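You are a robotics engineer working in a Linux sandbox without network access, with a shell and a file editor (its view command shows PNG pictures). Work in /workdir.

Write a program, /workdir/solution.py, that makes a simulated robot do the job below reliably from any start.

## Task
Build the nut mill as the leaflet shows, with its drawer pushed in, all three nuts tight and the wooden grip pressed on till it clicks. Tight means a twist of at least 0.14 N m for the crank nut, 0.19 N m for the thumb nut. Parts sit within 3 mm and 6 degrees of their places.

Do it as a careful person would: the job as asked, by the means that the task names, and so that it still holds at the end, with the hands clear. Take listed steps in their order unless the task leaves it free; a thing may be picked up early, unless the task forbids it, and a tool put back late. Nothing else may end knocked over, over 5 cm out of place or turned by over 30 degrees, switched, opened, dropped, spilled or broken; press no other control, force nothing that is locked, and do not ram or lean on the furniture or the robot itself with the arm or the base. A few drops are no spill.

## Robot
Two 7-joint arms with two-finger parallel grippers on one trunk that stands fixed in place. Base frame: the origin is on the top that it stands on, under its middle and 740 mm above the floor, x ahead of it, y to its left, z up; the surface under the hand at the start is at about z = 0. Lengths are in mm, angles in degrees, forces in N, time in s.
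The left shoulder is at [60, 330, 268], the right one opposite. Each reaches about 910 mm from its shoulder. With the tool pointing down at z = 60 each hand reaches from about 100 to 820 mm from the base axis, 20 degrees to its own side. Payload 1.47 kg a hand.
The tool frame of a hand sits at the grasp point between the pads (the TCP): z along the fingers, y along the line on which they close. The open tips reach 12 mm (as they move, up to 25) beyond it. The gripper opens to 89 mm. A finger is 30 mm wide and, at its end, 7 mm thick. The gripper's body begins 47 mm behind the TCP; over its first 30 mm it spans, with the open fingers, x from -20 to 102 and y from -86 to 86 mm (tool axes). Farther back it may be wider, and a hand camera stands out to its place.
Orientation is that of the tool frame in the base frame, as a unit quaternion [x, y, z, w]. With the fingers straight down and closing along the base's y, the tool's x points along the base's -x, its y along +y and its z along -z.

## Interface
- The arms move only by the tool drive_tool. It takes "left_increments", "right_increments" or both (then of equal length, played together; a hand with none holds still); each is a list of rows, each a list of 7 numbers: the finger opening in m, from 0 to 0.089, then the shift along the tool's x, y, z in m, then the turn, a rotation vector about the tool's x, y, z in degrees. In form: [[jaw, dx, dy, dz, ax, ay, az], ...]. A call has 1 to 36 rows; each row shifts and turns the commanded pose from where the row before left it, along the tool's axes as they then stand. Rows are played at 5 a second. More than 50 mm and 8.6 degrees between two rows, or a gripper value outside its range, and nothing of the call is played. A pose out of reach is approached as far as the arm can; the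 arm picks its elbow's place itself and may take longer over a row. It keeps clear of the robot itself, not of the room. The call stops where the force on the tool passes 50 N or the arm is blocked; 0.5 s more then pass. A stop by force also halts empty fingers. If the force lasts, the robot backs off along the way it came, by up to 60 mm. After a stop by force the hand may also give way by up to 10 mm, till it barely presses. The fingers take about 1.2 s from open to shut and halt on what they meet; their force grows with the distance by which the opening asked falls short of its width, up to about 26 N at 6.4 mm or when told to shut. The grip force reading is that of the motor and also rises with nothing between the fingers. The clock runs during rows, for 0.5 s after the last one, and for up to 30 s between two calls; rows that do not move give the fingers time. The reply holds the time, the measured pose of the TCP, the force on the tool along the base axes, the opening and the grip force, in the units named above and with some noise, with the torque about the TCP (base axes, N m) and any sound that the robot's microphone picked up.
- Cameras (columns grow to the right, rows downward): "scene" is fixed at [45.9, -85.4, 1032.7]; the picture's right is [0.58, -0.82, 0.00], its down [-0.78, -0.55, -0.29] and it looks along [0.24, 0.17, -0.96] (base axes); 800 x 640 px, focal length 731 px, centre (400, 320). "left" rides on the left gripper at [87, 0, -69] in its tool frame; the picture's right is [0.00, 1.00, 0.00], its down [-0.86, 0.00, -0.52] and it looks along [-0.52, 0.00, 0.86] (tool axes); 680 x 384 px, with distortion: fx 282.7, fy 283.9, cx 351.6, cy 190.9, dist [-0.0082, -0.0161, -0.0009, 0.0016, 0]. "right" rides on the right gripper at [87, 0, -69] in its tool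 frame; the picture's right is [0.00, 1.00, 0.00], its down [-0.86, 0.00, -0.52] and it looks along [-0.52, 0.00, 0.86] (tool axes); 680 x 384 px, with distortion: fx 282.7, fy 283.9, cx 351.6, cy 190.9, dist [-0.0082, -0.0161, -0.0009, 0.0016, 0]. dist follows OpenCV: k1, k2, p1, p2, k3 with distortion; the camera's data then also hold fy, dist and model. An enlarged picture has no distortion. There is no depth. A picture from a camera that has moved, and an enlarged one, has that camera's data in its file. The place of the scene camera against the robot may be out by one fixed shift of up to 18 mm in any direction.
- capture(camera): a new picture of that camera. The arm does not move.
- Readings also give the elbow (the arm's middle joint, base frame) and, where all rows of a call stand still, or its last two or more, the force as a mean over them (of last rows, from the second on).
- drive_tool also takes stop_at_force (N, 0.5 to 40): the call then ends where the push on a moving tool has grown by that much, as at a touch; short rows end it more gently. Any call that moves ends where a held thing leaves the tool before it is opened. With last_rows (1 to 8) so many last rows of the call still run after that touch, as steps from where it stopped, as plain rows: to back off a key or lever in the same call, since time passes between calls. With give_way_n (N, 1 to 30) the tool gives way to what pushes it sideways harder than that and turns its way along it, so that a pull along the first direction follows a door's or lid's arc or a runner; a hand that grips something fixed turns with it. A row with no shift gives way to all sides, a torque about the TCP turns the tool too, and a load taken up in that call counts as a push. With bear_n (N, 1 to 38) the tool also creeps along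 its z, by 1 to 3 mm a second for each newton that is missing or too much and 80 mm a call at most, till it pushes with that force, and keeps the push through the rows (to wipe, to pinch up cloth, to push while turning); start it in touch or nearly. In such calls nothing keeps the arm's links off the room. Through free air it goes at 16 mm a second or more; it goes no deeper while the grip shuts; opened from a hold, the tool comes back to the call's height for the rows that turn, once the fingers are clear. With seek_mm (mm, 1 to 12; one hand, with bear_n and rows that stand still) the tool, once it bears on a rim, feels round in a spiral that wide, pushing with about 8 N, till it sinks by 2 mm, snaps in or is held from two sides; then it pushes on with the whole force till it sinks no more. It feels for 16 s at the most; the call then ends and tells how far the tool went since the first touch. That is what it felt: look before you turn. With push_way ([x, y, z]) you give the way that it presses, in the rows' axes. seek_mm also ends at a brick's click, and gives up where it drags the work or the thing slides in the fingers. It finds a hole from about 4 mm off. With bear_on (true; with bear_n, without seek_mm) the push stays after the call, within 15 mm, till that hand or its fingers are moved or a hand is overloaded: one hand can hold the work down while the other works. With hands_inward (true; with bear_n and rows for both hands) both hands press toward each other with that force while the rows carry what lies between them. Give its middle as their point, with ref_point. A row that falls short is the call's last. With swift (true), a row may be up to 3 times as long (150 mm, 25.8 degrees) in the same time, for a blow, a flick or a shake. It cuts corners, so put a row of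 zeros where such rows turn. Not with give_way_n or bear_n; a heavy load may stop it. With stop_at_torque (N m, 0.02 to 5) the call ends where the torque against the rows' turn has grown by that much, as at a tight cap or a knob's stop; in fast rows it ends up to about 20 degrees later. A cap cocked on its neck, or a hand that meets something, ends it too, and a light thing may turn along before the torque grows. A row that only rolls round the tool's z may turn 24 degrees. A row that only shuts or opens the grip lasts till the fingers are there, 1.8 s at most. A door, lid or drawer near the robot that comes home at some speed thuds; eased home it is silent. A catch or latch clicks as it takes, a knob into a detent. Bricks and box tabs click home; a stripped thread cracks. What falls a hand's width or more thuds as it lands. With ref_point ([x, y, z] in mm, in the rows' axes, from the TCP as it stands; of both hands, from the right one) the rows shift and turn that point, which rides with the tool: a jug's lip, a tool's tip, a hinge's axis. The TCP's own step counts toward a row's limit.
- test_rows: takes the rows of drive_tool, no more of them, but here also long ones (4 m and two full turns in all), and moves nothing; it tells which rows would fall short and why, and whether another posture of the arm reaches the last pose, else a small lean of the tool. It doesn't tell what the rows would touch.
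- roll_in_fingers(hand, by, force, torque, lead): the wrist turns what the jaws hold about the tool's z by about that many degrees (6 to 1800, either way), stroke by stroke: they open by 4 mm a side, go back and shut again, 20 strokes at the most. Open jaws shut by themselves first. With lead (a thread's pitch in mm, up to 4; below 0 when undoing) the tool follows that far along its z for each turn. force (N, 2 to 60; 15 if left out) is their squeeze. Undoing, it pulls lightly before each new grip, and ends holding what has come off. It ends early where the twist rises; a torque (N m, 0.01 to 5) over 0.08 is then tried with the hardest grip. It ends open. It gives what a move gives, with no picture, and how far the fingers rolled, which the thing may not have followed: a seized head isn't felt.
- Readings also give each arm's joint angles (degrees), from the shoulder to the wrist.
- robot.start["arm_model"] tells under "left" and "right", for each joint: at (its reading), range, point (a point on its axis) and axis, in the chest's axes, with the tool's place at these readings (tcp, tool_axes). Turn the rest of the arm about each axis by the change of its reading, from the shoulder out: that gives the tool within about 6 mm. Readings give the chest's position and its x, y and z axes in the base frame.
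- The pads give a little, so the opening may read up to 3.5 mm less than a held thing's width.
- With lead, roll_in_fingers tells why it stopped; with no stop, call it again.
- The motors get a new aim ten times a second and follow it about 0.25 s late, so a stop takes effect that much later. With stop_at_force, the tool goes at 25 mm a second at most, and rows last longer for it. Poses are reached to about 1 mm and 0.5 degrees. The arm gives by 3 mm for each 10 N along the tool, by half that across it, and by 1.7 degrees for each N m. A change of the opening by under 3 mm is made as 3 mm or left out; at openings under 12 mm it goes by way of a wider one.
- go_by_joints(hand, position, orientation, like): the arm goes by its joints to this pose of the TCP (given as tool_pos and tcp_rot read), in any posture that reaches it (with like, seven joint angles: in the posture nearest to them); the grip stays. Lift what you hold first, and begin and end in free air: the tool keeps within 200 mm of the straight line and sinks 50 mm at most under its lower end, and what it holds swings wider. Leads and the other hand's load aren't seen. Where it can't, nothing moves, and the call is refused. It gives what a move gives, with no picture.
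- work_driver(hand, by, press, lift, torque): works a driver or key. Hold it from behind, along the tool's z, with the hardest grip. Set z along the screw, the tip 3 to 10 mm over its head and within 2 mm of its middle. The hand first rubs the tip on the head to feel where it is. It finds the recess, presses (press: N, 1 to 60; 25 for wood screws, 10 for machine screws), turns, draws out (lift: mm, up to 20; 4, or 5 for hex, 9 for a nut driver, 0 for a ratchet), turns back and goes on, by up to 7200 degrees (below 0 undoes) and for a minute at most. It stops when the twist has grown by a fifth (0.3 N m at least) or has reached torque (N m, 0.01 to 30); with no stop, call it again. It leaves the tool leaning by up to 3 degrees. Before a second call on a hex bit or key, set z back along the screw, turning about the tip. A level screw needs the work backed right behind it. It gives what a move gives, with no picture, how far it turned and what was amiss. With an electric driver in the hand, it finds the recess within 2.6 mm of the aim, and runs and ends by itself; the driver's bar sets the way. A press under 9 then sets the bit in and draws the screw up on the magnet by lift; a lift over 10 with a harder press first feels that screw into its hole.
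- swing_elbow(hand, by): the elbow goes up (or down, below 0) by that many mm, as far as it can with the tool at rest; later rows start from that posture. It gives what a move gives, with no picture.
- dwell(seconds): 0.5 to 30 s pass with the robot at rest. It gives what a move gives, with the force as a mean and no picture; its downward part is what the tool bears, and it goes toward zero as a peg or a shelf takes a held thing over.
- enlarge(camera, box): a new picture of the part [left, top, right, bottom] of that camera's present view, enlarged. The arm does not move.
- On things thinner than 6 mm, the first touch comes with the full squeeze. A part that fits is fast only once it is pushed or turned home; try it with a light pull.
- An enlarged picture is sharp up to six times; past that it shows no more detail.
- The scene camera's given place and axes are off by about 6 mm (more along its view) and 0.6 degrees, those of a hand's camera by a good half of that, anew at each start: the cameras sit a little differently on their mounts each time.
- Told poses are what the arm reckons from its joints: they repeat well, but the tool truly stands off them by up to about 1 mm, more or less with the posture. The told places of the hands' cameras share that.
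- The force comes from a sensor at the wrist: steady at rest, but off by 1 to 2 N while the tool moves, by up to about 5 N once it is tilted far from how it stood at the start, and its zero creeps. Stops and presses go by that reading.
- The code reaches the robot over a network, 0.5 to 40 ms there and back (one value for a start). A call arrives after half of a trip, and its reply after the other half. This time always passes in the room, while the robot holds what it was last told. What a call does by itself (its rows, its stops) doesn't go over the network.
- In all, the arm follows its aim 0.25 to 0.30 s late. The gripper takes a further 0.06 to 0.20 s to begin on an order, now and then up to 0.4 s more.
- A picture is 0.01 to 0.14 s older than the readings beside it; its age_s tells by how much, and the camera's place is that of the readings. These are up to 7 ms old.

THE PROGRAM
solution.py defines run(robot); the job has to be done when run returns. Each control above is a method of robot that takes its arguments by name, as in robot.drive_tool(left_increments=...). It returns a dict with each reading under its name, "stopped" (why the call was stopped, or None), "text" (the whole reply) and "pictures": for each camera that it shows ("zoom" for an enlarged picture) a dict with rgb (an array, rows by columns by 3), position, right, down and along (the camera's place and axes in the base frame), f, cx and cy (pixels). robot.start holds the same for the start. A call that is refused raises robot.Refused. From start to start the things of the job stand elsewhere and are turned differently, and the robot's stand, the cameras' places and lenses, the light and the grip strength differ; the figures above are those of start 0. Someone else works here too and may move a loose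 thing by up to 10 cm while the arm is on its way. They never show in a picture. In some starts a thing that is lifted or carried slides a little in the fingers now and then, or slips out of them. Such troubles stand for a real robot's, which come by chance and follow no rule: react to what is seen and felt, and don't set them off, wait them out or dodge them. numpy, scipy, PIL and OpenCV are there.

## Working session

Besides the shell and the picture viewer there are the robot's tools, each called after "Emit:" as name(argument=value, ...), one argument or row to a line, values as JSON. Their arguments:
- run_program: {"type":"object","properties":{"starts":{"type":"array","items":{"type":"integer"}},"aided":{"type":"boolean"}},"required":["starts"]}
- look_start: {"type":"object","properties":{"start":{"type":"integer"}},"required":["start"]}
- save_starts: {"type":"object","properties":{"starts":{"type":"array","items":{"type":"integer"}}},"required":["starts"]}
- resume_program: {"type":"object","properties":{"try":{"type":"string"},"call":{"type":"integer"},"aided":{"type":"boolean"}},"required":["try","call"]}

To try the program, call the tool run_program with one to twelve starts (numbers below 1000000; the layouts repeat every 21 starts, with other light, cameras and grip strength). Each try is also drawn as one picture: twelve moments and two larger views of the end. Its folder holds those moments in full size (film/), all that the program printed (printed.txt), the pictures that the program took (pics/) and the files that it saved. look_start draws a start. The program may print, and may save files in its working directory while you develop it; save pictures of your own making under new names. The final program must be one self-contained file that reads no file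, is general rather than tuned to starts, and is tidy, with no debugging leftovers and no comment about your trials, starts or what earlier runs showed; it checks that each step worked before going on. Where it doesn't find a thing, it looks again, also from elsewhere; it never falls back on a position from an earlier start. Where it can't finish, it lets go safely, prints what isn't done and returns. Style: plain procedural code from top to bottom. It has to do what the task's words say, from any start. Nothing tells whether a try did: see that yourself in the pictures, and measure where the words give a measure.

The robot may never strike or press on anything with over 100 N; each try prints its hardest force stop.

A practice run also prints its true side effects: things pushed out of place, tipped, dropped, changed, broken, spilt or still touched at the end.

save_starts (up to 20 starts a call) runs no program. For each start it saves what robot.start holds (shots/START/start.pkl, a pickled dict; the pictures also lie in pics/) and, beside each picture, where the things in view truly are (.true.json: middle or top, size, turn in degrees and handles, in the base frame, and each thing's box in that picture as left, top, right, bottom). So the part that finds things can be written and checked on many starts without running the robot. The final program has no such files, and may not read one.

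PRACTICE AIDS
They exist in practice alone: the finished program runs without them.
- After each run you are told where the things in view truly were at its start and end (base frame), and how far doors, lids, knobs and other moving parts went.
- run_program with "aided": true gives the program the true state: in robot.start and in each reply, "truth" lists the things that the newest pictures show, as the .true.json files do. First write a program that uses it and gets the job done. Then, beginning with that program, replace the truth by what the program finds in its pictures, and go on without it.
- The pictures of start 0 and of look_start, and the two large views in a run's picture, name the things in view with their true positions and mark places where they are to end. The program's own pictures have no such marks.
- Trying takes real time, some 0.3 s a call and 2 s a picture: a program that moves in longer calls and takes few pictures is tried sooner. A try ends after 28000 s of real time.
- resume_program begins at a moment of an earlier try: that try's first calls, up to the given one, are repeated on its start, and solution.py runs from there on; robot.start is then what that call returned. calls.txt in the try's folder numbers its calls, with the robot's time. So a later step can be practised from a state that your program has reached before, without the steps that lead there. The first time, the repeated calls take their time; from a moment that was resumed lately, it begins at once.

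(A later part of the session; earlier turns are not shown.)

```bash
cd /workdir; cat src/45_routes* src/50_looking*
```

```text
# ---------------------------------------------------------------------------------------------
# Room to move
# ---------------------------------------------------------------------------------------------

UPPER_ARM, FOREARM, WRIST_OFFSET, HAND_LENGTH, ARM_RADIUS = 297.7, 351.2, 76, 247, 75
ROOMY = 25


def arm_terms(work, hand, pose):
    """A tool pose as bearing and distance from the shoulder, height, roll, and lean (two terms)."""
    out = pose[:2, 3] - work['shoulder'][hand][:2]
    axes = spin((0, 0, -bearing(out))) @ pose[:3, :3]
    lean = shortest_turn((0, 0, -1), axes[:, 2])
    return np.array([bearing(out), np.linalg.norm(out), pose[2, 3], bearing(spin(-lean) @ axes[:, 0]), *lean[:2]])


def arm_pose(work, hand, terms):
    local = pose_at((terms[1], 0, terms[2]), spin((*terms[4:], 0)) @ tool_axes(terms[3]))
    return flat_pose(*work['shoulder'][hand][:2], 0, terms[0]) @ local


def forearm_line(work, hand, pose):
    """Points from the elbow, held up, to the wrist; None where the arm can't take the pose."""
    shoulder, along = work['shoulder'][hand], pose[:3, 2]
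    out = np.append(pose[:2, 3] - shoulder[:2], 0)
    out = spin(shortest_turn((0, 0, -1), along)) @ out / np.linalg.norm(out)
    wrist = pose[:3, 3] - HAND_LENGTH * along - WRIST_OFFSET * out
    span = np.linalg.norm(wrist - shoulder)
    if not 142 < span < UPPER_ARM + FOREARM - 12 or np.linalg.norm((wrist - shoulder)[:2]) < 95:
        return None
    way = (wrist - shoulder) / span
    up = np.array([0, 0, 1]) - way[2] * way
    ahead = (span ** 2 + UPPER_ARM ** 2 - FOREARM ** 2) / (2 * span)
    elbow = shoulder + ahead * way + np.sqrt(UPPER_ARM ** 2 - ahead ** 2) * up / np.linalg.norm(up)
    return np.linspace(elbow, wrist, 5)


def around(cloud, place, reach):
    return cloud[(np.abs(cloud[:, 0] - place[0]) < reach) & (np.abs(cloud[:, 1] - place[1]) < reach)]


def room_round(form, pose, cloud):
    """How far the shape is from the cloud, up to ROOMY."""
    points = carry(inverse(pose), cloud[:, :3])
    near = ((points > form['low'] - ROOMY) & (points < form['high'] + ROOMY)).all(1)
    return np.min(distance_to(form, points[near]) - cloud[near, 3], initial=ROOMY)


def clearance(work, hand, pose, opening, cloud, load=None):
    """How far hand, arm and load (a shape and its pose in the tool) stay from cloud, walls and table."""
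    forearm = forearm_line(work, hand, pose)
    if forearm is None:
        return -np.inf
    form, ((_, right), (back, left)) = hand_shape(opening), work['table']
    low, high = extent(form, pose)
    x, y, z, doubt = cloud.T
    near = cloud[(z > low[2] - ROOMY) & (x > low[0] - ROOMY) & (x < high[0] + ROOMY) & (y > low[1] - ROOMY) & (y < high[1] + ROOMY)]
    tall = cloud[z > forearm[:, 2].min() - ARM_RADIUS - ROOMY]
    gaps = [room_round(form, pose, near), 6 * low[2]]
    gaps += [np.min(np.linalg.norm(tall[:, :3] - point, axis=1) - ARM_RADIUS, initial=ROOMY) for point in forearm]
    low, high = np.minimum(low - 5, forearm.min(0) - ARM_RADIUS), np.maximum(high + 5, forearm.max(0) + ARM_RADIUS)
    gaps += [back - high[0], left - high[1], low[1] - right]
    if load:
        gaps.append(room_round(load[0], pose @ load[1], around(cloud, pose[:3, 3], 160)))
    return min(gaps)


def load_of(work, hand):
    name = held_by(work, hand)
    return name and (shape_of(name), work['things'][name]['in hand'])


def poses_via(work, hand, stops):
    """Tool poses, a row apart, on the way through a list of arm terms."""
    poses = []
    for a, b in zip(stops, stops[1:]):
        change = np.abs(b - a)
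        length = np.linalg.norm([np.radians(change[0]) * max(a[1], b[1]), change[1], change[2]])
        turn = np.hypot(abs(b[0] + b[3] - a[0] - a[3]) + change[0] * np.radians(np.abs([a[4:], b[4:]]).max() * 1.5),
                        np.linalg.norm(change[4:]))
        count = int(np.ceil(max(length / 36, turn / 7.5) - 0.01))
        poses += [arm_pose(work, hand, a + (b - a) * (i + 1) / count) for i in range(count)]
    return poses


def detours(start, goal, side):
    """Ever longer ways from one set of arm terms to another: up, across and down."""
    def raised(terms, height):
        return np.r_[terms[:2], max(terms[2], height), terms[3:]]

    yield [start, goal]
    for height in (max(start[2], goal[2]), max(start[2], goal[2]) + 40, 230, 280, 330):
        yield [start, raised(start, height), raised(goal, height), goal]
    dice = np.random.default_rng(0)
    for _ in range(150):
        middle = [side * dice.uniform(-45, 25), dice.uniform(270, 450), dice.uniform(170, 350)]
        first, last = (raised(terms, dice.uniform(terms[2], middle[2] + 1) if terms[2] < middle[2] else 0)
                       for terms in (start, goal))
        yield [start, first, np.r_[middle, start[3], 0, 0], np.r_[middle, goal[3], 0, 0], last, goal]


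def in_reach(work, hand, poses):
    """Whether the robot can follow the poses without meeting itself or a joint's end."""
    stride = max(2, -(-len(poses) // 34))
    rows = rows_through(work, hand, poses[::-stride][::-1])
    try:
        return 'every row is in reach' in call(work, 'test_rows', **{hand + '_increments': rows})['text']
    except work['robot'].Refused:
        return False


def find_route(work, hand, goal, onward=()):
    """Poses that lead to the goal through free air, or None; the arm must reach the onward poses too."""
    start, cloud, load = tool_pose(work, hand), obstacles(work), load_of(work, hand)
    opening = max(opening_of(work, hand), work['jaw'][hand])
    ends = [(pose[:3, 3], clearance(work, hand, pose, opening, cloud, load)) for pose in (start, goal)]

    def free(pose):
        need = min(12, *(max(gap, -3) - 1 + 0.1 * np.linalg.norm(pose[:3, 3] - place) for place, gap in ends))
        return clearance(work, hand, pose, opening, cloud, load) >= need

    refusals = 0
    if ends[1][1] < -3:
        return None
    for stops in detours(arm_terms(work, hand, start), arm_terms(work, hand, goal), np.sign(work['shoulder'][hand][1])):
        poses = poses_via(work, hand, stops) + [goal]
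        checks = [pose for a, b in zip([start] + poses, poses) for pose in between(a, b, 18)]
        if all(map(free, checks[3::5])) and all(map(free, checks)):
            if in_reach(work, hand, poses + list(onward)):
                return poses
            refusals += 1
            if refusals == 5:
                break
    return None


def follow(work, hand, route):
    """Moves along a route and tells whether it got through.

    The elbow wanders on the way, so it is put up again between legs, which are short near a wall.
    """
    right, left = work['table'][:, 1]
    while route:
        forearm = forearm_line(work, hand, tool_pose(work, hand))
        if forearm is not None and np.linalg.norm(work['readings'][hand + '_elbow'] - forearm[0]) > 28:
            call(work, 'swing_elbow', hand=hand, by=300)
        elbows = [line[0, 1] for pose in route[:30] if (line := forearm_line(work, hand, pose)) is not None]
        room = np.minimum.accumulate(np.minimum(left - np.array(elbows), elbows - right))
        count = max(2, np.sum(room > ARM_RADIUS + 11 * np.arange(1, len(room) + 1)))
        leg, route = route[:count], route[count:]
        stopped = drive(work, hand, leg + leg[-1:])
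        if stopped:
            raise RuntimeError(f'the {hand} hand was {stopped}')
        if np.linalg.norm(tool_pose(work, hand)[:3, 3] - leg[-1][:3, 3]) > 5:
            return False
    return True


def travel(work, hand, goal, onward=()):
    """Takes the hand to the goal if there is a way."""
    route = find_route(work, hand, goal, onward)
    return bool(route) and follow(work, hand, route)


def station(hand, x, y, heading, pitch, z=300):
    """A tool pose for the left hand, or its mirror image for the right one."""
    side = 1 if hand == 'left' else -1
    return pose_at((x, side * y, z), tool_axes(side * heading, pitch))


def other_hand(hand):
    return HANDS[hand == 'left']


def park(work, hand):
    """Takes the hand up and out of the other one's way."""
    for x, y, heading in ((320, 560, 40), (390, 330, 0), (350, 300, 0)):
        goal = station(hand, x, y, heading, 0)
        miss = inverse(tool_pose(work, hand)) @ goal
        if np.linalg.norm(miss[:3, 3]) < 5 and np.linalg.norm(spin_of(miss[:3, :3])) < 5 or travel(work, hand, goal):
            return
    raise RuntimeError(f'there is no way back for the {hand} hand')


def awkwardness(work, hand, pose, opening, cloud, height=0):
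    """How ill a pose suits the hand, coming straight down to it from that height; infinite if it won't do."""
    terms, room = arm_terms(work, hand, pose), ROOMY
    if abs(terms[3]) > 158:
        return np.inf
    for z in spread(0, height, 18):
        room = min(room, clearance(work, hand, shifted(pose, z * UP), opening, cloud))
        if room < 1:
            return np.inf
    return 12 / room + (terms[3] / 120) ** 4 + np.linalg.norm(terms[4:]) / 12


def ranked(options, cost):
    """The options of finite cost, the cheapest first."""
    costs = [cost(option) for option in options]
    return [options[i] for i in np.argsort(costs, kind='stable') if np.isfinite(costs[i])]
# ---------------------------------------------------------------------------------------------
# Looking with the hands' cameras
# ---------------------------------------------------------------------------------------------

LEVEL_PLAY = np.array([1, 1, 0, 0, 0, 1.0])


def camera_axes(picture):
    return Rotation.from_matrix(np.array([picture[key] for key in ('right', 'down', 'along')]).T).as_matrix()


def camera_of(work, hand, pose):
    """The hand's camera with the tool at that pose, as a view."""
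    picture = work['robot'].start['pictures'][hand]
    return {'pose': pose @ work['mount'][hand] @ work['lens'][hand], 'f': picture['f'], 'rgb': picture['rgb'],
            'centre': np.array([picture['cx'], picture['cy']])}


def enlarged(work, hand, box):
    """A part of the hand camera's picture, as a view."""
    pose = tool_pose(work, hand)
    picture = call(work, 'enlarge', camera=hand, box=[int(value) for value in box])['pictures']['zoom']
    stand = pose_at(pose[:3, 3], camera_axes(picture))
    fingers = shape(finger_blocks(opening_of(work, hand)))
    return {'rgb': picture['rgb'], 'f': picture['f'], 'centre': np.array([picture['cx'], picture['cy']]) - 0.5,
            'hand': hand, 'stand': stand, 'pose': stand @ work['lens'][hand], 'slopes': {},
            'light': work['light'][hand], 'screens': [(fingers, pose)]}


def look(work, hand, points):
    """A view from the hand's camera, enlarged to the points."""
    camera = camera_of(work, hand, tool_pose(work, hand))
    size = np.array(camera['rgb'].shape[1::-1])
    pixels = project(camera, points)[0].clip(0, size)
    share = np.clip(((np.ptp(pixels, axis=0) + 12) / size).max(), 1 / 6, 1)
    corner = np.clip((pixels.min(0) + pixels.max(0) - share * size) / 2, 0, size * (1 - share))
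    return enlarged(work, hand, (*corner, *corner + share * size))


def lens_matrix(view):
    return np.array([[view['f'], 0, view['centre'][0]], [0, view['f'], view['centre'][1]], [0, 0, 1]])


def joined(whole, quarters):
    """The whole view at twice its size, with the enlarged quarters laid over it."""
    view = dict(whole, f=2 * whole['f'], centre=2 * whole['centre'] + 0.5, rgb=cv2.resize(whole['rgb'], None, fx=2, fy=2))
    for quarter in quarters:
        warp = lens_matrix(view) @ view['pose'][:3, :3].T @ quarter['pose'][:3, :3] @ np.linalg.inv(lens_matrix(quarter))
        cv2.warpPerspective(quarter['rgb'], warp, view['rgb'].shape[1::-1], view['rgb'], borderMode=cv2.BORDER_TRANSPARENT)
    return view


def look_wide(work, hand):
    """All that the hand's camera shows, in detail."""
    height, width = work['robot'].start['pictures'][hand]['rgb'].shape[:2]
    boxes = np.array([(x, y, x + 0.54, y + 0.54) for y in (0, 0.46) for x in (0, 0.46)]) * (width, height, width, height)
    return joined(enlarged(work, hand, (0, 0, width, height)), [enlarged(work, hand, box) for box in boxes])


def find_near(form, pose, views, reach, swing=0, others=(), play=LEVEL_PLAY):
    """Fits a shape that is at most reach and swing (about the vertical) from the pose."""
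    poses = [pose_at(pose[:3, 3], spin((0, 0, yaw)) @ pose[:3, :3]) for yaw in spread(-swing, swing, 2.5)]
    grain = max(0.5, reach / 10)
    pose = sweep(form, poses, views, level_grid(reach, grain), grain, others)[0]
    return fit(form, pose, views, play * 2, (2 * grain, 1, 0.6, 0.4, 0.3), others)


def calibrate(work, hand, names, views):
    """Finds how the camera sits on the hand, from views of some things from several sides."""
    views, marks, weights = [view for view in views if view['hand'] == hand], [], []
    for number, name in enumerate(names):
        form, rough, others = form_of(work, name), pose_of(work, name), neighbours(work, name)
        for view in views:
            view = cropped(view, corners(form, rough, 15))
            if len(visible_edges(form, rough, view, others)[0]) > len(form['edges']) / 5:
                pose, match = find_near(form, rough, [view], 12, 2.5, others, np.array([2, 2, 2, 0.3, 0.3, 2]))
                points, ways, offset, weight, pixel = edge_misses(form, pose, view, 0.4, others)
                sights = points + ways * offset[:, None] - view['pose'][:3, 3]
                planes = ways - sights * ((ways * sights).sum(1) / (sights * sights).sum(1))[:, None]
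                marks.append((number, view['stand'], carry(inverse(pose), points), planes @ view['pose'][:3, :3]))
                weights.append(weight * (match > 0.2) / np.hypot(0.7, pixel) ** 2)
    if len(marks) < 3:
        return False

    def guess(x):
        poses = [pose_of(work, name) for name in names]
        return (work['lens'][hand] @ pose_at(x[:3], spin(x[3:6])),
                [shifted(pose, (dx, dy, 0)) @ turned((0, 0, yaw)) for pose, (dx, dy, yaw) in zip(poses, x[6:].reshape(-1, 3))])

    def misses(x):
        lens, poses = guess(x)
        return np.concatenate([(carry(inverse(stand @ lens) @ poses[number], points) * planes).sum(1)
                               for number, stand, points, planes in marks])

    play = np.array([3, 3, 3, 0.15, 0.15, 0.15] + [0.3 + 10 * work['things'][name]['doubt'] for name in names for _ in range(3)])
    x = np.zeros(len(play))
    for span in (12, 4, 1.5, 0.8):
        rates = np.array([misses(x) - misses(x + 0.01 * way) for way in np.eye(len(x))]).T / 0.01
        x += robust_step(rates, misses(x), np.concatenate(weights), span, play, x)[0]
    work['lens'][hand], poses = guess(x)
    for name, pose in zip(names, poses):
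        note_pose(work, name, pose)
    for view in views:
        view['pose'] = view['stand'] @ work['lens'][hand]
    return True


def measure(work, hand, name, reach=6, swing=0):
    """Looks at a standing thing from where the hand is and corrects its pose; tells whether it is there."""
    kind, form, rough, others = kind_of(name), form_of(work, name), pose_of(work, name), neighbours(work, name)
    views = [look(work, hand, corners(form, rough, reach + 10))]
    play = np.array([1, 1, 1, 2, 2, 2]) if name == 'crank' else LEVEL_PLAY * (1, 1, 1, 1, 1, swing > 0)
    offers = []
    for start in [rough, half_turned(kind, rough)] if name == 'drawer' and not built(work, name) else [rough]:
        pose, match = find_near(form, start, views, reach, swing, others, play)
        offers.append((match * (built(work, name) or colour_match(kind, pose, views)), pose))
    score, pose = max(offers, key=lambda offer: offer[0])
    log('   measure', name, P(pose), 'moved', (pose - rough)[:3, 3], '%.1f' % wrap(yaw_of(pose) - yaw_of(rough)), 'score', ['%.2f' % o[0] for o in offers])
    if score > 0.16:
        note_pose(work, name, pose)
    return score > 0.16


def note_held(work, hand, name):
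    """Notes where the part sits between the fingers that have just shut on it, and how it looks there."""
    form, tool, pose = shape_of(name), tool_pose(work, hand), pose_of(work, name)
    view = look(work, hand, corners(form, pose, 12))
    pose, match = fit(form, pose, [view], np.array([0.4, 0.4, 0.2, 0.3, 0.3, 0.7]))
    log('   held', name, tool[:3, :3].T @ (pose - pose_of(work, name))[:3, 3], '%.2f' % match)
    points, ways, offset, weight, _ = edge_misses(form, pose, view, 0.6)
    points = points + ways * (offset / (ways * ways).sum(1))[:, None]
    tangents = np.cross(ways, points - view['pose'][:3, 3])
    edges = np.c_[carry(inverse(pose), points), tangents / np.linalg.norm(tangents, axis=1)[:, None] @ pose[:3, :3]]
    work['things'][name].update({'in hand': inverse(tool) @ pose, 'looks': dict(form, solids=[], edges=edges[weight > 0.4])})


def has_slid(work, hand, name):
    """Tells whether the part has moved between the fingers, and notes where it is then."""
    check_held(work, hand, name)
    form, rough, tool = work['things'][name]['looks'], pose_of(work, name), tool_pose(work, hand)
    views = [look(work, hand, corners(form, rough, 12))]
    pose, match = fit(form, rough, views, np.full(6, 0.4), (0.8, 0.5, 0.3))
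    pads = tool @ pose_at((0, 0, finger_reach(opening_of(work, hand)) - 7))
    slips = [pads @ turned((0, angle, 0)) @ inverse(pads) @ rough for angle in range(-24, 25, 3)]
    slid = sweep(form, slips, views, level_grid(12, 0.8)[:, (0, 2, 1)] @ tool[:3, :3].T, 0.8)[0]
    slid, better = fit(form, slid, views, np.full(6, 3.0))
    log('   slid?', name, *('%s %s %.2f' % (tool[:3, :3].T @ (middle_of(form, p) - middle_of(form, rough)), tool[:3, :3].T @ spin_of(p[:3, :3] @ rough[:3, :3].T), m) for p, m in ((pose, match), (slid, better))), truth_of(work, name))
    pose = slid if better > match + 0.12 else pose
    moved = np.linalg.norm(corners(form, pose) - corners(form, rough), axis=1).mean() > 1
    if moved:
        work['things'][name]['in hand'] = inverse(tool) @ pose
    return moved


def check_held(work, hand, name):
    if opening_of(work, hand) < 4:
        del work['things'][name]
        raise RuntimeError(f'the {name} is not in the fingers')
```

```bash
cd /workdir; cat src/55_finding* src/58_survey*
```

```text
# ---------------------------------------------------------------------------------------------
# Finding things in wide views
# ---------------------------------------------------------------------------------------------

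CELL = 5
LYING_TILT = {'grip': 82, 'hopper': 73, 'shaft': 96}
# Things that look much the same after half a turn, and the point that they turn about.
HALF_TURNS = {'drawer': (0, 9.8), 'crank': (37.5, 0), 'board': (0, 0)}


def half_turned(kind, pose):
    pivot = flat_pose(*HALF_TURNS[kind])
    return pose @ pivot @ turned((0, 0, 180)) @ inverse(pivot)


def stances(kind, fallen):
    """Rotations in which a part comes to rest."""
    turns = [(0, 0, 0)] + [(0, tilt, 0) for tilt in (-14, 12) if kind == 'crank']
    if kind == 'grip' or fallen and kind in (*ROUND, 'shaft'):
        turns.append((0, LYING_TILT.get(kind, 90), 0))
    elif fallen:
        turns += [(90, 0, 0), (-90, 0, 0)]
    if fallen and kind not in (*TWO_FACED, 'shaft'):
        turns.append((0, 166 if kind == 'crank' else 180, 0))
    return [spin(turn) for turn in turns]


def level_cells(low, high, z=0):
    return np.stack(np.meshgrid(*map(np.arange, low, high, (CELL, CELL)), [z], indexing='ij'), -1)[:, :, 0]


def unexplained(work, view, margin=2.5):
    """Colours of the pixels that no known thing accounts for; the rest is -1."""
    known = [(shape_of(name), pose_of(work, name)) for name in work['things']]
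    return np.where(silhouette(view, view['screens'] + known, margin), -1, colours(view).astype(np.int8))


def likely_places(kind, cells, views, images, count):
    """The cells that show the kind's colour in most views."""
    hits, seen = np.zeros((2, *cells.shape[:2]), np.float32)
    for view, image in zip(views, images):
        colour = pick_out(view, image, cells, -1)
        hits += colour == COLOUR_OF[kind]
        seen += colour >= 0
    size = np.mean((SHAPES[kind]['high'] - SHAPES[kind]['low'])[:2]) / CELL
    share = (hits / (seen + 0.5)) ** 2
    heat = cv2.GaussianBlur(share, (0, 0), 0.3 * size) - cv2.GaussianBlur(share, (0, 0), 0.8 * size)
    if size < 10:
        heat -= cv2.GaussianBlur(share, (0, 0), 1.2 * size)
    places, least = [], max(0.01, 0.1 * heat.max())
    while len(places) < count and heat.max() > least:
        row, column = np.unravel_index(heat.argmax(), heat.shape)
        places.append(cells[row, column])
        cv2.circle(heat, (int(column), int(row)), int(0.6 * size) + 1, 0, -1)
    return places


def best_views(views, form, place, others):
    """The views that show best what may stand at the place, cut down to it."""
    reach = np.linalg.norm(form['high'] - form['low']) / 2 + 12
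    box = place + np.array([(x, y, z) for x in (-reach, 0, reach) for y in (-reach, 0, reach) for z in (3, form['high'][2])])
    core, worth = (box + box.mean(0)) / 2, []
    for view in views:
        pixels, depth = project(view, core)
        shown = in_picture(view, pixels) & ~hidden(core, view['pose'][:3, 3], [*view['screens'], *others])
        worth.append(shown.mean() ** 2 * view['f'] / depth.mean())
    return [cropped(views[i], box) for i in np.argsort(worth)[::-1][:4] if worth[i] > 0.3 * max(worth)]


def colour_share(form, pose, colour, views):
    """How much of the shape's outline is filled with that colour."""
    hits = total = 0
    for view in views:
        inside = silhouette(view, [(form, pose)], -1) & ~silhouette(view, view['screens'])
        hits, total = hits + (colours(view)[inside] == colour).sum(), total + inside.sum()
    return hits / (total + 20)


def colour_match(kind, pose, views):
    """How well the colours suit a part at that pose, from 0 to 1."""
    share = colour_share(SHAPES[kind], pose, COLOUR_OF[kind], views)
    knob = shape(SHAPES['drawer']['solids'][-1:])
    no_knob = colour_share(knob, pose, TABLE, views) if kind == 'drawer' else 0
    return min(1, (4 if kind in ('collar', 'shaft') else 2) * share) * (1 - 0.7 * no_knob)


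def rated(kind, form, pose, views, others, span=2):
    """The pose drawn onto the views, after its score."""
    play = np.array([3, 3, 3, 5, 5, 5]) if kind == 'crank' else 3 * LEVEL_PLAY
    pose, match = fit(form, pose, views, play, (1.5 * span, span, 2, 1.2, 0.8), others)
    return match * colour_match(kind, pose, views), pose


def try_at(work, kind, form, place, views, fallen):
    """The pose near the place in which the thing suits the views best, after its score."""
    others = things_near(work, place, None)
    views = best_views(views, form, place, others)
    size = np.linalg.norm((form['high'] - form['low'])[:2])
    grain, offers = max(1.5, size / 35), [(0, None)]
    for axes in stances(kind, fallen) if views else ():
        yaws = range(0, 180 if kind == 'body' else 360, 8 if size > 80 else 15) if kind not in ROUND or abs(axes[2, 2]) < 0.9 else [0]
        poses = [resting(form, spin((0, 0, yaw)) @ axes, place) for yaw in yaws]
        pose = sweep(form, poses, views[:2], level_grid(8 + size / 8, grain), grain, others)[0]
        offers.append(rated(kind, form, pose, views, others, 2 * grain))
        if kind in HALF_TURNS:
            offers.append(rated(kind, form, half_turned(kind, offers[-1][1]), views, others))
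    return max(offers, key=lambda offer: offer[0])


def offers_for(work, kind, form, views, images, fallen=False):
    """Poses in which such a thing may rest, after their scores."""
    low, high = work['table']
    if 'body' in work['things']:
        middle = pose_of(work, 'body')[:2, 3]
        low, high = np.maximum(low, middle - 700), np.minimum(high, middle + 700)
    height = {'body': 55, 'board': 8, 'crank': 12, 'grip': 14, 'spacer': 30}.get(kind, 0.8 * form['high'][2])
    cells = level_cells(low, high, min(height, 12) if fallen else height)
    places = likely_places(kind, cells, views, images, 3 if np.ptp(form['edges'][:, :2]) > 80 else 10)
    return [try_at(work, kind, form, place * (1, 1, 0), views, fallen) for place in places]


def still_there(work, name, views):
    """Whether the views show the thing where it was last."""
    form, pose, others = form_of(work, name), pose_of(work, name), neighbours(work, name)
    views = best_views(views, form, middle_of(form, pose) - UP * form['high'][2] / 2, others)
    score, found = rated(kind_of(name), form, pose, views, others) if views else (0, pose)
    log('   still there', name, '%.2f' % score, gap_between(pose, found))
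    if score > 0.15:
        note_pose(work, name, found, 1)
    return score > 0.15


def overlaps(work, name, pose):
    """Whether a thing at that pose would take the room of another part."""
    form = shape_of(name)
    return any(np.mean(distance_to(shape_of(other), carry(inverse(pose_of(work, other)) @ pose, surface(form))) < 2) > 0.3
               or distance_to(form, carry(inverse(pose), [middle_of(shape_of(other), pose_of(work, other))]))[0] < 0
               for other in work['things'] if other in PARTS)


def find_parts(work, views, fallen):
    """Adds the missing parts that the views show."""
    missing = [name for name in PARTS if name not in work['things']]
    images = [unexplained(work, view) for view in views] if missing else []
    offers = [(*offer, kind) for kind in sorted({kind_of(name) for name in missing})
              for offer in offers_for(work, kind, SHAPES[kind], views, images, fallen)]
    for score, pose, kind in sorted(offers, key=lambda offer: -offer[0]):
        name = next((name for name in missing if kind_of(name) == kind and name not in work['things']), None)
        if name and score > 0.22 and not overlaps(work, name, pose):
            note_pose(work, name, pose, 2)
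            log('   found', name, P(pose), '%.2f' % score)


def find_stand(work, name, views):
    """Finds the mill's body or the board, with the parts that sit on it."""
    things = work['things']
    if name in things and still_there(work, name, views):
        return
    if name in things:
        group = {other: things.pop(other) for other in (*riders(work, name), name)}
    else:
        group = {part: {'on': name, 'seat': seat, 'doubt': 2} for part, seat in ON_BOARD.items() if name == 'board'}
    form = dict(SHAPES[name], fitted=[(shape_of(part), thing['seat']) for part, thing in group.items() if part != name])
    offers = offers_for(work, name, form, views, [unexplained(work, view) for view in views])
    score, pose = max(offers, key=lambda offer: offer[0], default=(0, None))
    log('   found', name, pose is not None and P(pose), '%.2f' % score)
    if score > 0.08 or name in group:
        things.update(group)
    if score <= 0.08:
        raise RuntimeError(f'the {name} is not to be seen')
    if name == 'body' and name in group and pose[:3, 0] @ group[name]['pose'][:3, 0] < 0:
        pose = pose @ turned((0, 0, 180))
    note_pose(work, name, pose, 2)


def find_table(work, views):
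    """Sets the bounds of the top that the views show; walls are taken to stand on them."""
    cells = level_cells((-100, -1000), (1000, 1200))
    blue = sum(pick_out(view, colours(view), cells, -1) == TABLE for view in views) > 0
    blue = cv2.morphologyEx(blue.astype(np.uint8), cv2.MORPH_OPEN, np.ones((7, 7)))
    labels, sizes = cv2.connectedComponentsWithStats(blue)[1:3]
    points = cells[np.isin(labels, 1 + np.flatnonzero(sizes[1:, 4] > 400))][:, :2]
    work['table'] = np.array([points.min(0), points.max(0)])


def find_leaflets(work, views):
    form, (near, far) = SHAPES['leaflet'], work['table']
    shifts = np.array([(x, y, 0) for x in np.arange(far[0] - 150, far[0] - 60, 6) for y in np.arange(near[1], far[1], 6)])
    inner, outer = form['edges'][::4, :3] * (0.94, 0.95, 0.9) + (0, 0, 12), form['edges'][::4, :3] * (1.1, 1.05, 1)
    for name in ('leaflet 1', 'leaflet 2'):
        scores = np.zeros(len(shifts))
        for view in views:
            a, b = (pick_out(view, colours(view), shifts[:, None] + points, -1) for points in (inner, outer))
            scores += ((a == PALE) & (b == TABLE)).sum(1) - (a == TABLE).sum(1)
        place = shifts[scores.argmax()]
        near_views = [cropped(view, corners(form, pose_at(place), 20)) for view in views]
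        pose, match = fit(form, pose_at(place), near_views, 10 * LEVEL_PLAY, (12, 6, 3, 2))
        log('   leaflet', P(pose), match, scores.max())
        if match > 0.12 and scores.max() > 20:
            note_pose(work, name, pose, 3)
        shifts = shifts[np.abs(shifts[:, 1] - place[1]) > 400]


def find_clutter(work, views):
    """Points on whatever else stands on the table: what several views show in front of it, and none as bare."""
    (x0, y0), (x1, y1) = work['table']
    top, images = shape([block(x0 + 15, x1 - 15, y0 + 15, y1 - 15, 0, 0)]), []
    for view in views:
        rows, columns = np.indices(view['rgb'].shape[:2])[:, ::4, ::4]
        inside = buried(top, onto_level(view, np.dstack([columns, rows])).reshape(-1, 3), -0.1).reshape(rows.shape)
        shadows = (colours(view) == DARK) & (unexplained(work, view, 14) < 0)
        images.append((unexplained(work, view, 4) > TABLE) & ~shadows & (cv2.resize(np.uint8(inside), view['rgb'].shape[1::-1]) > 0))
    cells = level_cells(*work['table'])
    height = np.zeros(cells.shape[:2], np.float32)
    for z in range(3, 125, 8):
        votes, spots = np.zeros(height.size), np.arange(height.size)
        for view, image in zip(views, images):
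            points = cells.reshape(-1, 3)[spots] + (0, 0, z)
            votes[spots] += pick_out(view, image, points, False)
            bare = pick_out(view, colours(view), points, -1) == TABLE
            votes[spots[bare]], spots = 0, spots[~bare]
        solid = cv2.morphologyEx(np.uint8(votes >= (2 if z < 90 else 3)).reshape(height.shape), cv2.MORPH_OPEN, np.ones((2, 2)))
        height[solid > 0] = z + 5
    work['height'] = height
    lowest = cv2.erode(height, np.ones((3, 3)))
    work['clutter'] = np.array([(*cells[i, j, :2], z, 4) for i, j in np.argwhere(height)
                                for z in np.arange(height[i, j], lowest[i, j] - 1, -8)]).reshape(-1, 4)
# ---------------------------------------------------------------------------------------------
# Surveying the table
# ---------------------------------------------------------------------------------------------

# Where the left hand looks from (x, y, heading, pitch); the right one mirrors them.
STATIONS = ((400, 100, -34, 0), (420, 100, -34, 40), (450, 330, 0, 40), (400, 560, 25, 30), (340, 520, 25, 0), (390, 330, 0, 0))


def begin(robot):
    """All that the program knows, as it stands at the start."""
    start = robot.start
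    work = {'robot': robot, 'readings': start, 'things': {}, 'heard': '', 'surveys': 0, 'builder': None,
            'clutter': np.zeros((0, 4)), 'kept free': np.zeros((0, 4)), 'table': None,
            'jaw': {}, 'shoulder': {}, 'mount': {}, 'lens': {}, 'light': {}}
    note_pose(work, 'mast', np.eye(4))
    for hand, base in zip(HANDS, ('arm base 1', 'arm base 2')):
        tool, picture = tool_pose(work, hand), start['pictures'][hand]
        axes = camera_axes(picture)
        work['jaw'][hand] = WIDEST
        work['shoulder'][hand] = np.add(start['chest position'], start['arm_model'][hand]['point'][0])
        work['mount'][hand] = pose_at(axes=tool[:3, :3].T @ axes)
        work['lens'][hand] = pose_at(axes.T @ (picture['position'] - tool[:3, 3]))
        work['light'][hand] = light_in(picture['rgb'])
        note_pose(work, base, flat_pose(*work['shoulder'][hand][:2]))
    return work


def tour(work):
    """Wide views of the whole table, from somewhat different places each time."""
    views, dice = [], np.random.default_rng(work['surveys'])
    if work['table'] is None:
        for hand in HANDS:
            call(work, 'swing_elbow', hand=hand, by=300)
            views.append(look_wide(work, hand))
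        find_table(work, views)
    else:
        park(work, 'left')
    for hand in HANDS[::-1]:
        if not held_by(work, hand):
            set_jaw(work, hand, WIDEST)
        for place in STATIONS:
            change = dice.uniform(-1, 1, 4) * (40, 60, 25, 10) * (work['surveys'] > 0)
            if travel(work, hand, station(hand, *(place + change))):
                views.append(look_wide(work, hand))
        park(work, hand)
    work['surveys'] += 1
    return views


def go_to_see(work, hand, points, heading, place):
    """Turns the camera toward the heading, at a place that is told from the points' top and turns with it."""
    top, cloud = np.append(points[:, :2].mean(0), points[:, 2].max()), obstacles(work)
    poses = [pose_at(top + spin((0, 0, heading)) @ place + higher * UP, tool_axes(heading)) for higher in (0, 60, 120)]
    return any(awkwardness(work, hand, pose, work['jaw'][hand], cloud) < 5 and travel(work, hand, pose) for pose in poses)


def look_from(work, hand, name, heading, place):
    box = corners(shape_of(name), pose_of(work, name), 8)
    return look(work, hand, box) if go_to_see(work, hand, box, heading, place) else None


def fly_round(work, hand):
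    """Views of the mill from above, with the camera on different sides and at two heights."""
    out = bearing(pose_of(work, 'body')[:3, 3] - work['shoulder'][hand])
    places = ((-40, 0, 50), (0, 40, 110), (-60, -30, 50), (0, -40, 110), (20, 0, 50))
    views = [look_from(work, hand, 'body', out + roll, place) for roll, place in zip((-140, -70, 0, 70, 140), places)]
    return [view for view in views if view]


def find_front(work, hand):
    """Turns the body's axes so that the side with the slot, which bears bright letters, is at -y."""
    pose, turn = pose_of(work, 'body'), yaw_of(tool_pose(work, hand))
    sides = [(side, yaw_of(pose) + 90 * side + aside) for aside in (0, 25, -25, 50, -50) for side in (-1, 1)]
    for side, heading in sorted(sides[:2], key=lambda option: abs(wrap(option[1] - turn))) + sides[2:]:
        view = look_from(work, hand, 'body', heading, (105, 0, 40))
        if view:
            letters = np.stack(np.meshgrid(np.r_[-65:-35, 35:65], [54 * side], np.r_[24:37], indexing='ij'), -1)[:, 0]
            red = sample(view['rgb'], project(view, carry(pose, letters))[0])[..., 0] / view['light'][0] + 0.02
            contrast = np.percentile(red, 93) / np.percentile(red, 30)
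            log('   front', side, contrast)
            if (contrast > 1.9) == (side > 0):
                note_pose(work, 'body', pose @ turned((0, 0, 180)))
            return
    raise RuntimeError('neither side of the mill can be looked at')


def set_up(work, views):
    """Chooses the hand that builds, and calibrates both cameras."""
    mill = pose_of(work, 'body')[:3, 3]
    builder = min(HANDS, key=lambda hand: np.linalg.norm(mill - work['shoulder'][hand]))
    find_leaflets(work, views)
    calibrate(work, builder, ['body', 'board'], views + fly_round(work, builder))
    calibrate(work, other_hand(builder), ['body', 'board'], views)
    find_leaflets(work, views)
    find_front(work, builder)
    work['builder'] = builder
    log('   lens', *(work['lens'][h][:3, 3] for h in HANDS), 'body', P(pose_of(work, 'body')), 'table', work['table'].ravel())


def survey(work):
    """Looks the whole table over and brings all that is known of it up to date."""
    views = tour(work)
    if not work['builder']:
        find_table(work, views)
    find_stand(work, 'body', views)
    find_stand(work, 'board', views)
    if not work['builder']:
        set_up(work, views)
    for name in loose_parts(work) + riders(work, 'board'):
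        if not still_there(work, name, views):
            del work['things'][name]
    find_parts(work, views, False)
    find_parts(work, views, True)
    find_clutter(work, views)
```

```bash
cd /workdir; cat src/60_handling* src/70_siting*
```

```text
# ---------------------------------------------------------------------------------------------
# Taking and setting down
# ---------------------------------------------------------------------------------------------

# How an upright part is held: the spots, the height of the finger tips there, its width between
# the pads, and the headings of the tool in the part's axes.
ANY_WAY = tuple(range(0, 360, 15))
MIDDLE = ((0, 0),)
HOLDS = {
    'drawer': (((0, -17),), 14, 54, (90, 270)),
    'ring': (MIDDLE, 10.5, 48, ANY_WAY),
    'shaft': (MIDDLE, 72, 10, ANY_WAY),
    'hopper': (MIDDLE, 37, 84.5, ANY_WAY),
    'spacer': (MIDDLE, 46, 20, ANY_WAY),
    'bar': (MIDDLE, 1.5, 24, (0, 180)),
    'thumb nut': (MIDDLE, 4, 26, ANY_WAY),
    'bush': (MIDDLE, 2, 24, ANY_WAY),
    'collar': (MIDDLE, 3, 28, ANY_WAY),
    'crank': (((28, 0), (42, 0), (56, 0)), 2, 20, (0, 180)),
    'crank nut': (MIDDLE, 4, 22, ANY_WAY),
    'grip': (MIDDLE, 19, 26, ANY_WAY),
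}
PITCHES = (0, 15, -15, 30, -30, 45, 60)
# The hopper is held aslant, so that the shaft passes beside the palm.
BUILD_PITCH = {'hopper': 35}


def gape_for(name):
    return min(HOLDS[kind_of(name)][2] + 9, WIDEST)


def holding_pose(spot, width, heading, pitch):
    """The tool's pose with its lowest finger corner level with the spot and its pads above it."""
    axes, tip = tool_axes(heading, pitch), finger_reach(width)
    pad = axes @ (-8 * np.clip(pitch / 30, -1, 1), 0, tip - 6)
    corner = axes @ (-15.5 * np.sign(pitch), 0, tip)
    return pose_at(np.subtract(spot, (pad[0], pad[1], corner[2])), axes)


def upright_holds(name, pitch):
    """Tool poses, in the part's axes, that hold it as it stands."""
    spots, tips, width, headings = HOLDS[kind_of(name)]
    return [holding_pose((*spot, tips), width, heading, pitch) for spot in spots for heading in headings]


def holds_on(work, name, pitch):
    """Tool poses, in the part's axes, that hold it as it rests now."""
    pose, form, (_, tips, width, headings) = pose_of(work, name), shape_of(name), HOLDS[kind_of(name)]
    if tilt_of(pose) < 30:
        return upright_holds(name, pitch)
    floor = carry(pose, surface(form))[:, 2].min()
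    if tilt_of(pose) > 150:
        spots, headings = [middle_of(form, pose)], np.add(headings, yaw_of(pose))
    else:
        spots = carry(pose, [(0, 0, min(tips + more, form['high'][2] - 3)) for more in (6, 12)])
        headings = np.add((0, 180), bearing(pose[:3, 2])) if headings is ANY_WAY else ()
    return [inverse(pose) @ holding_pose((x, y, max(floor + 2.5, z - 9)), width, heading, pitch)
            for x, y, z in spots for heading in headings]


def approach(work, hand, name, pitches, suits):
    """Brings the open hand above the part, for the best hold that suits; gives that hold."""
    pose, cloud = pose_of(work, name), obstacles(work, [name])
    top = extent(shape_of(name), pose)[1][2]

    def height(hold):
        return top + 25 - extent(hand_shape(gape_for(name)), pose @ hold)[0][2]

    refusals = 0
    for pitch in pitches:
        holds = holds_on(work, name, pitch)
        for hold in ranked(holds, lambda hold: awkwardness(work, hand, pose @ hold, gape_for(name), cloud, height(hold))):
            if refusals < 8 and suits(hold):
                park(work, other_hand(hand))
                work['jaw'][hand] = gape_for(name)
                if travel(work, hand, shifted(pose @ hold, height(hold) * UP), [pose @ hold]):
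                    return hold
                refusals += 1
    return None


def take(work, hand, name, pitches, suits):
    """Picks the part up in a hold that suits, if the hand can."""
    for _ in range(3):
        hold, expected = approach(work, hand, name, pitches, suits), pose_of(work, name)
        if hold is None:
            return False
        if not measure(work, hand, name, 7, 0 if kind_of(name) in ROUND and tilt_of(expected) % 179 < 30 else 7.5):
            raise RuntimeError(f'the {name} is not where it was')
        goal = pose_of(work, name) @ hold
        if angle_between(goal[:3, 0], (expected @ hold)[:3, 0]) < 20 and \
                clearance(work, hand, goal, gape_for(name), obstacles(work, [name])) > 0:
            break
    else:
        return False
    settle(work, hand, shifted(goal, (tool_pose(work, hand)[2, 3] - goal[2, 3] - 18) * UP), 0.5)
    short = push_to(work, hand, goal, 4)
    if short > 3:
        raise RuntimeError(f'something is in the way of the fingers at the {name}')
    settle(work, hand, shifted(goal, max(short, 0) * UP), 0.4)
    work['things'][name] = {'hand': hand, 'in hand': inverse(tool_pose(work, hand)) @ pose_of(work, name), 'doubt': 0}
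    work['things'][name]['in hand'][1, 3] = inverse(hold)[1, 3]
    set_jaw(work, hand, 0)
    show(work, hand, 'gripped ' + name)
    check_held(work, hand, name)
    note_held(work, hand, name)
    foot = extent(shape_of(name), pose_of(work, name))[0][2]
    rise(work, hand, np.max(around(obstacles(work), pose_of(work, name)[:3, 3], 12)[:, 2] - foot + 8, initial=35))
    return True


def let_go(work, hand, name, pose):
    """Opens the fingers and lifts them clear of the part, which is to stay at that pose."""
    work['things'][name] = {'pose': pose, 'doubt': 2}
    set_jaw(work, hand, gape_for(name))
    tips = extent(hand_shape(gape_for(name)), tool_pose(work, hand))[0][2]
    rise(work, hand, max(extent(shape_of(name), pose)[1][2] + 25 - tips, 25))


def gap_map(work, cloud):
    """The level distance from each cell of the table to the cloud or the table's bounds."""
    low, high = work['table']
    free = np.ones(((high - low) / CELL).astype(int) + 1, np.uint8)
    free[[0, -1]] = free[:, [0, -1]] = 0
    free[cell_of(work, free, cloud)] = 0
    return cv2.distanceTransform(free, cv2.DIST_L2, 5) * CELL


def cell_of(work, grid, points):
    index = ((points[..., :2] - work['table'][0]) / CELL + 0.5).astype(int).clip(0, np.subtract(grid.shape, 1))
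    return index[..., 0], index[..., 1]


def free_places(work, hand, name):
    """Places where the part may be left for the builder, the best first."""
    cloud = np.vstack([obstacles(work, [name]), work['kept free']])
    cells, form = level_cells(*work['table']), shape_of(name)
    room, tall = (gap_map(work, some)[cell_of(work, cells[..., 0], cells)] for some in (cloud, cloud[cloud[:, 2] > 100]))
    room -= np.linalg.norm((form['high'] - form['low'])[:2]) / 2
    reach = [np.linalg.norm(cells[..., :2] - work['shoulder'][arm][:2], axis=-1) for arm in (work['builder'], hand)]
    cost = (np.linalg.norm(cells - pose_of(work, name)[:3, 3], axis=-1) / 10 + 2 * (40 - room).clip(0) + (110 - tall).clip(0)
            + (260 - np.minimum(*reach)).clip(0) + (np.maximum(*reach) - 560).clip(0) / 2 + (190 - cells[..., 0]).clip(0))
    cost[room < 14] = np.inf
    places = []
    while len(places) < 8 and np.isfinite(cost.min()):
        places.append(cells[np.unravel_index(cost.argmin(), cost.shape)])
        cost[np.linalg.norm(cells - places[-1], axis=-1) < 50] = np.inf
    return places


def stances_for(name, hold):
    """The rotations in which a part can be set down from that hold, the nearest to upright first."""
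    form, hand = shape_of(name), hand_shape(gape_for(name))
    turns = [np.eye(3)]
    if kind_of(name) in (*ROUND, 'shaft'):
        across = hold[:3, 1] * (1, 1, 0) / np.linalg.norm(hold[:2, 1])
        turns += [spin(across * side * LYING_TILT.get(kind_of(name), 90)) for side in (-1, 1)]
    return [axes for axes in turns if extent(hand, resting(form, axes) @ hold)[0][2] > 0.3]


def set_down(work, hand, name, suits=lambda hold: True):
    """Leaves the held part on the table, where the builder can take it in a hold that suits."""
    form, cloud, opening = shape_of(name), obstacles(work), gape_for(name)
    hold = hold_on(work, name)
    wanted = [other for other in upright_holds(name, BUILD_PITCH.get(name, 0))[::-1] if suits(other)]

    def cost(pose):
        easy = tilt_of(pose) > 30 or any(awkwardness(work, work['builder'], pose @ other, opening, cloud) < 3 for other in wanted)
        return awkwardness(work, hand, pose @ hold, opening, cloud, 40) + (0 if easy else 5)

    for axes in stances_for(name, hold):
        for place in free_places(work, hand, name):
            for pose in ranked([resting(form, spin((0, 0, yaw)) @ axes, place) for yaw in range(0, 360, 30)], cost)[:2]:
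                if travel(work, hand, shifted(pose @ hold, 30 * UP), [pose @ hold]):
                    has_slid(work, hand, name)
                    goal = pose @ hold_on(work, name)
                    go_straight(work, hand, shifted(goal, 20 * UP))
                    short = push_to(work, hand, shifted(goal, -4 * UP), 3) - 4
                    show(work, hand, 'set down %s short %.1f' % (name, short))
                    if short < 5:
                        check_held(work, hand, name)
                        return let_go(work, hand, name, pose)
                    rise(work, hand, 40)
                    break
    raise RuntimeError(f'there is no place to set the {name} down')


def move_aside(work, name, suits=lambda hold: True, waiting=()):
    """Moves a part to a free place, with either hand, and first its neighbours if they are in the way."""
    fallen = tilt_of(pose_of(work, name)) > 30
    for _ in range(8):
        for upright in (True, False) if fallen else (True,):
            def settable(hold):
                return any(axes[2, 2] > 0.9 or not upright for axes in stances_for(name, hold))

            for hand in (work['builder'], other_hand(work['builder'])):
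                if take(work, hand, name, PITCHES, settable):
                    return set_down(work, hand, name, suits)
        skin = carry(pose_of(work, name), surface(shape_of(name)))
        gaps = {other: distance_to(shape_of(other), carry(inverse(pose_of(work, other)), skin)).min()
                for other in loose_parts(work) if other not in (name, *waiting)}
        if min(gaps.values(), default=np.inf) < 50 and len(waiting) < 2:
            move_aside(work, min(gaps, key=gaps.get), waiting=(name, *waiting))
        else:
            # The heights of unknown things are upper bounds; the fingers feel their way where they are lowered.
            near = np.linalg.norm(work['clutter'][:, :2] - skin[:, :2].mean(0), axis=1) < 120
            work['clutter'][near, 2] = work['clutter'][near, 2] / 2 - 6
    raise RuntimeError(f'no hand can take the {name}')


def fetch(work, name, suits):
    """Gets the part into the builder's hand, in a hold that suits."""
    for _ in range(4):
        if name not in work['things']:
            raise RuntimeError(f'the {name} is not to be seen')
        if held_by(work, work['builder']) == name:
            return
        upright = tilt_of(pose_of(work, name)) < 30
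        pitches = (BUILD_PITCH.get(name, 0),) if upright else (-30, -15, 0, 45) if name == 'grip' else ()
        if take(work, work['builder'], name, pitches, suits):
            return
        move_aside(work, name, suits)
    raise RuntimeError(f'the {name} cannot be taken as it has to be held')
# ---------------------------------------------------------------------------------------------
# Giving the mill room: it is dragged by its posts till every step can be done on it
# ---------------------------------------------------------------------------------------------

PLINTH = block(-80, 80, -65, 65, 0, 6)
RUNWAY = block(-47, 47, -178, -65, 0, 6)
DRAWER_WAY = (flat_pose(0, -114, 12.5), flat_pose(0, -66, 12.5))
TRAIL = 120


def drag_outcome(side, vector):
    """How the mill moves, in its own axes, when a post is dragged: it trails like a cart."""
    post, back, poses = np.array([side * POST_X, 0.0, 0]), np.array([-side, 0.0, 0]), []
    for _ in range(10):
        trailing, post = post + TRAIL * back, post + vector / 10
        back = (trailing - post) / np.linalg.norm(trailing - post)
        poses.append(flat_pose(*(post + POST_X * back)[:2], 0, bearing(-side * back)))
    return poses[4::5]


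DRAGS = [(side, vector, drag_outcome(side, vector)) for side in (-1, 1) for angle in (0, 45, -45, 100, -100)
         for vector in [spin((0, 0, angle)) @ (side * 45, 0, 0)]]


def border_of(area):
    return frame(area['low'][0], area['high'][0], area['low'][1], area['high'][1], 0)[::4, :3]


def pushing_poses(y):
    """Tool poses, in the mill's axes, with the edge of the shut fingers toward the drawer's knob."""
    return [holding_pose((0, y, 21), 0, heading, 0) for heading in (90, 270)]


def fork_poses(work, crank):
    """Poses in which the helper's fingers stand on both sides of the crank's pin."""
    pin, poses = carry(crank, (CRANK_THROW, 0, 0)), []
    out = bearing(pin - work['shoulder'][other_hand(work['builder'])])
    for heading in sorted(yaw_of(crank) + 180 + np.arange(-45, 46, 15), key=lambda heading: abs(wrap(heading - out))):
        if abs(wrap(heading - out)) < 50:
            poses.append(pose_at((*pin[:2], 193), tool_axes(heading, 80)) @ pose_at((0, 0, -13)))
    return poses


def forkable(work, crank, cloud):
    helper = other_hand(work['builder'])
    return any(all(clearance(work, helper, pose @ pose_at((0, 0, back)), 26, cloud) > 5 for back in (0, -45))
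               for pose in fork_poses(work, crank))


def drawer_hold_suits(work, mill, hold, cloud):
    return all(np.isfinite(awkwardness(work, work['builder'], mill @ pose @ hold, gape_for('drawer'), cloud, 50))
               for pose in DRAWER_WAY)


def hands_can_work(work, mill, cloud):
    """Whether the hands have the room and the reach for the drawer and the nuts with the mill at that pose."""
    hand = work['builder']
    nuts = [mill @ holding_pose((x, 0, 138), 26, heading, 0) for x in (-POST_X, POST_X) for heading in range(0, 360, 45)]
    return (any(drawer_hold_suits(work, mill, hold, cloud) for hold in upright_holds('drawer', 0))
            and any(np.isfinite(awkwardness(work, hand, mill @ pose, 0, cloud, 50)) for pose in pushing_poses(-140))
            and all(clearance(work, hand, pose, 35, cloud) > 4 for pose in nuts)
            and any(forkable(work, mill @ turned((0, 0, yaw)), cloud) for yaw in range(0, 360, 45)))


def plan_drags(work):
    """The fewest drags that give the mill room, as a list of indices into DRAGS."""
    loose = loose_parts(work)
    cloud = obstacles(work, ['body', *loose])
    low, middle, high = (gap_map(work, cloud[cloud[:, 2] >= z]) for z in (0, 125, 210))
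    centres = np.array([middle_of(shape_of(name), pose_of(work, name)) for name in loose])
    sizes = np.array([np.linalg.norm((shape_of(name)['high'] - shape_of(name)['low'])[:2]) / 2.4 for name in loose])
    posts = np.array([(-POST_X, 0, 0), (POST_X, 0, 0)])

    def spots(mills, points):
        return np.einsum('nij,kj->nki', mills[:, :3, :3], points) + mills[:, None, :3, 3]

    def gap(grid, mills, points):
        return grid[cell_of(work, grid, spots(mills, points))].min(1)

    def reach(mills, hand, points):
        return np.linalg.norm((spots(mills, points) - work['shoulder'][hand])[..., :2], axis=-1)

    def swept(mills, area):
        local = np.einsum('nji,nkj->nki', mills[:, :2, :2], centres[:, :2] - mills[:, None, :2, 3])
        beyond = np.maximum(area['low'][:2] - local, local - area['high'][:2])
        return np.linalg.norm(beyond.clip(0), axis=-1) < sizes + 15

    def roomy(mills, spare):
        near = reach(mills, work['builder'], posts)
        return ((gap(low, mills, border_of(RUNWAY)) > 4 + spare) & (gap(high, mills, posts) > 116 + spare)
                & (near.min(1) > 255 + spare) & (near.max(1) < 610 - spare)
                & (reach(mills, other_hand(work['builder']), posts).mean(1) < 940 - spare))

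    mills, plans, cleared = pose_of(work, 'body')[None], [[]], np.zeros((1, len(loose)), bool)
    best, least, seen = None, np.inf, set()
    while len(mills) and len(plans[0]) < min(least, 12):
        costs = len(plans[0]) + 1.5 * (cleared | swept(mills, RUNWAY)).sum(1) * bool(plans[0])
        costs[~roomy(mills, 14 if plans[0] else 0)] = np.inf
        for i in np.argsort(costs)[:12]:
            if costs[i] < least and hands_can_work(work, mills[i], cloud):
                best, least = plans[i], costs[i]
        onward, room = [], np.minimum(gap(low, mills, border_of(PLINTH)) - 1, 16)
        for number, (side, _, (half, whole)) in enumerate(DRAGS):
            post, ends = posts[[(side + 1) // 2]], mills @ whole
            able = (gap(low, mills @ half, border_of(PLINTH)) >= room) & (gap(low, ends, border_of(PLINTH)) >= room)
            for at in (mills, ends):
                able &= (gap(middle, at, post) > 55) & (np.abs(reach(at, work['builder'], post)[:, 0] - 440) < 240)
            more = cleared | swept(mills @ half, PLINTH) | swept(ends, PLINTH)
            onward += [(more[i].sum(), ends[i], plans[i] + [number], more[i]) for i in np.flatnonzero(able)]
        fresh = []
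        for _, mill, plan, more in sorted(onward, key=lambda option: option[0]):
            key = (round(mill[0, 3] / 18), round(mill[1, 3] / 18), round(yaw_of(mill) / 12))
            if key not in seen:
                seen.add(key)
                fresh.append((mill, plan, more))
        mills, plans, cleared = np.array([f[0] for f in fresh]), [f[1] for f in fresh], np.array([f[2] for f in fresh])
    if best is None:
        raise RuntimeError('there is no place to work on the mill')
    return best


def drag(work, side, vector, outcome):
    hand, mill = work['builder'], pose_of(work, 'body')
    cloud, others, way = obstacles(work), obstacles(work, ['body']), mill[:3, :3] @ vector
    holds = [holding_pose((side * POST_X, 0, 80), 8, bearing(vector) + heading, 0) for heading in ANY_WAY]

    def cost(hold):
        return (awkwardness(work, hand, mill @ hold, 22, cloud, 80) + awkwardness(work, hand, shifted(mill @ hold, way), 22, others, 80)
                + 3 * abs(hold[:3, 0] @ vector) / np.linalg.norm(vector))

    work['jaw'][hand] = 22
    for hold in ranked(holds, cost)[:5]:
        if travel(work, hand, shifted(mill @ hold, 85 * UP), [mill @ hold, shifted(mill @ hold, way)]):
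            break
    else:
        raise RuntimeError('the post cannot be reached')
    if not measure(work, hand, 'body', 6, 5):
        raise RuntimeError('the mill is not where it was')
    mill = pose_of(work, 'body')
    settle(work, hand, shifted(mill @ hold, 70 * UP), 0.5)
    if push_to(work, hand, mill @ hold, 6) > 3:
        raise RuntimeError('something is in the way of the fingers at the post')
    set_jaw(work, hand, 0)
    short = push_to(work, hand, shifted(mill @ hold, way), 24)
    show(work, hand, 'dragged %.1f' % short)
    set_jaw(work, hand, 22)
    rise(work, hand, 100)
    note_pose(work, 'body', mill @ outcome, 5)
    if not measure(work, hand, 'body', 18, 15) or short > 15:
        raise RuntimeError('the mill did not follow')


def in_the_way(work, area, margin):
    """The loose parts within the margin of some points of the table."""
    gaps = gap_map(work, area)
    return [name for name in loose_parts(work)
            if gaps[cell_of(work, gaps, carry(pose_of(work, name), surface(shape_of(name))))].min() < margin]


def site_mill(work):
    """Drags the mill to where it has room, and clears the drawer's way into it."""
    for _ in range(40):
        plan, mills = plan_drags(work), [pose_of(work, 'body')]
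        for number in plan:
            mills += [mills[-1] @ pose for pose in DRAGS[number][2]]
        area = np.vstack([carry(mill, surface(shape([PLINTH]))) for mill in mills[1:]] + [carry(mills[-1], surface(shape([RUNWAY])))])
        work['kept free'] = np.c_[area, np.zeros(len(area))]
        blockers = [name for name in in_the_way(work, area, 14 if plan else 6) if plan or name != 'drawer']
        log('   plan', plan, 'to', P(mills[-1]), 'blockers', blockers)
        if blockers:
            move_aside(work, blockers[0])
        elif plan:
            side, vector, (_, outcome) = DRAGS[plan[0]]
            park(work, other_hand(work['builder']))
            drag(work, side, vector, outcome)
        else:
            return
    raise RuntimeError('the mill does not get to where it has room')
```

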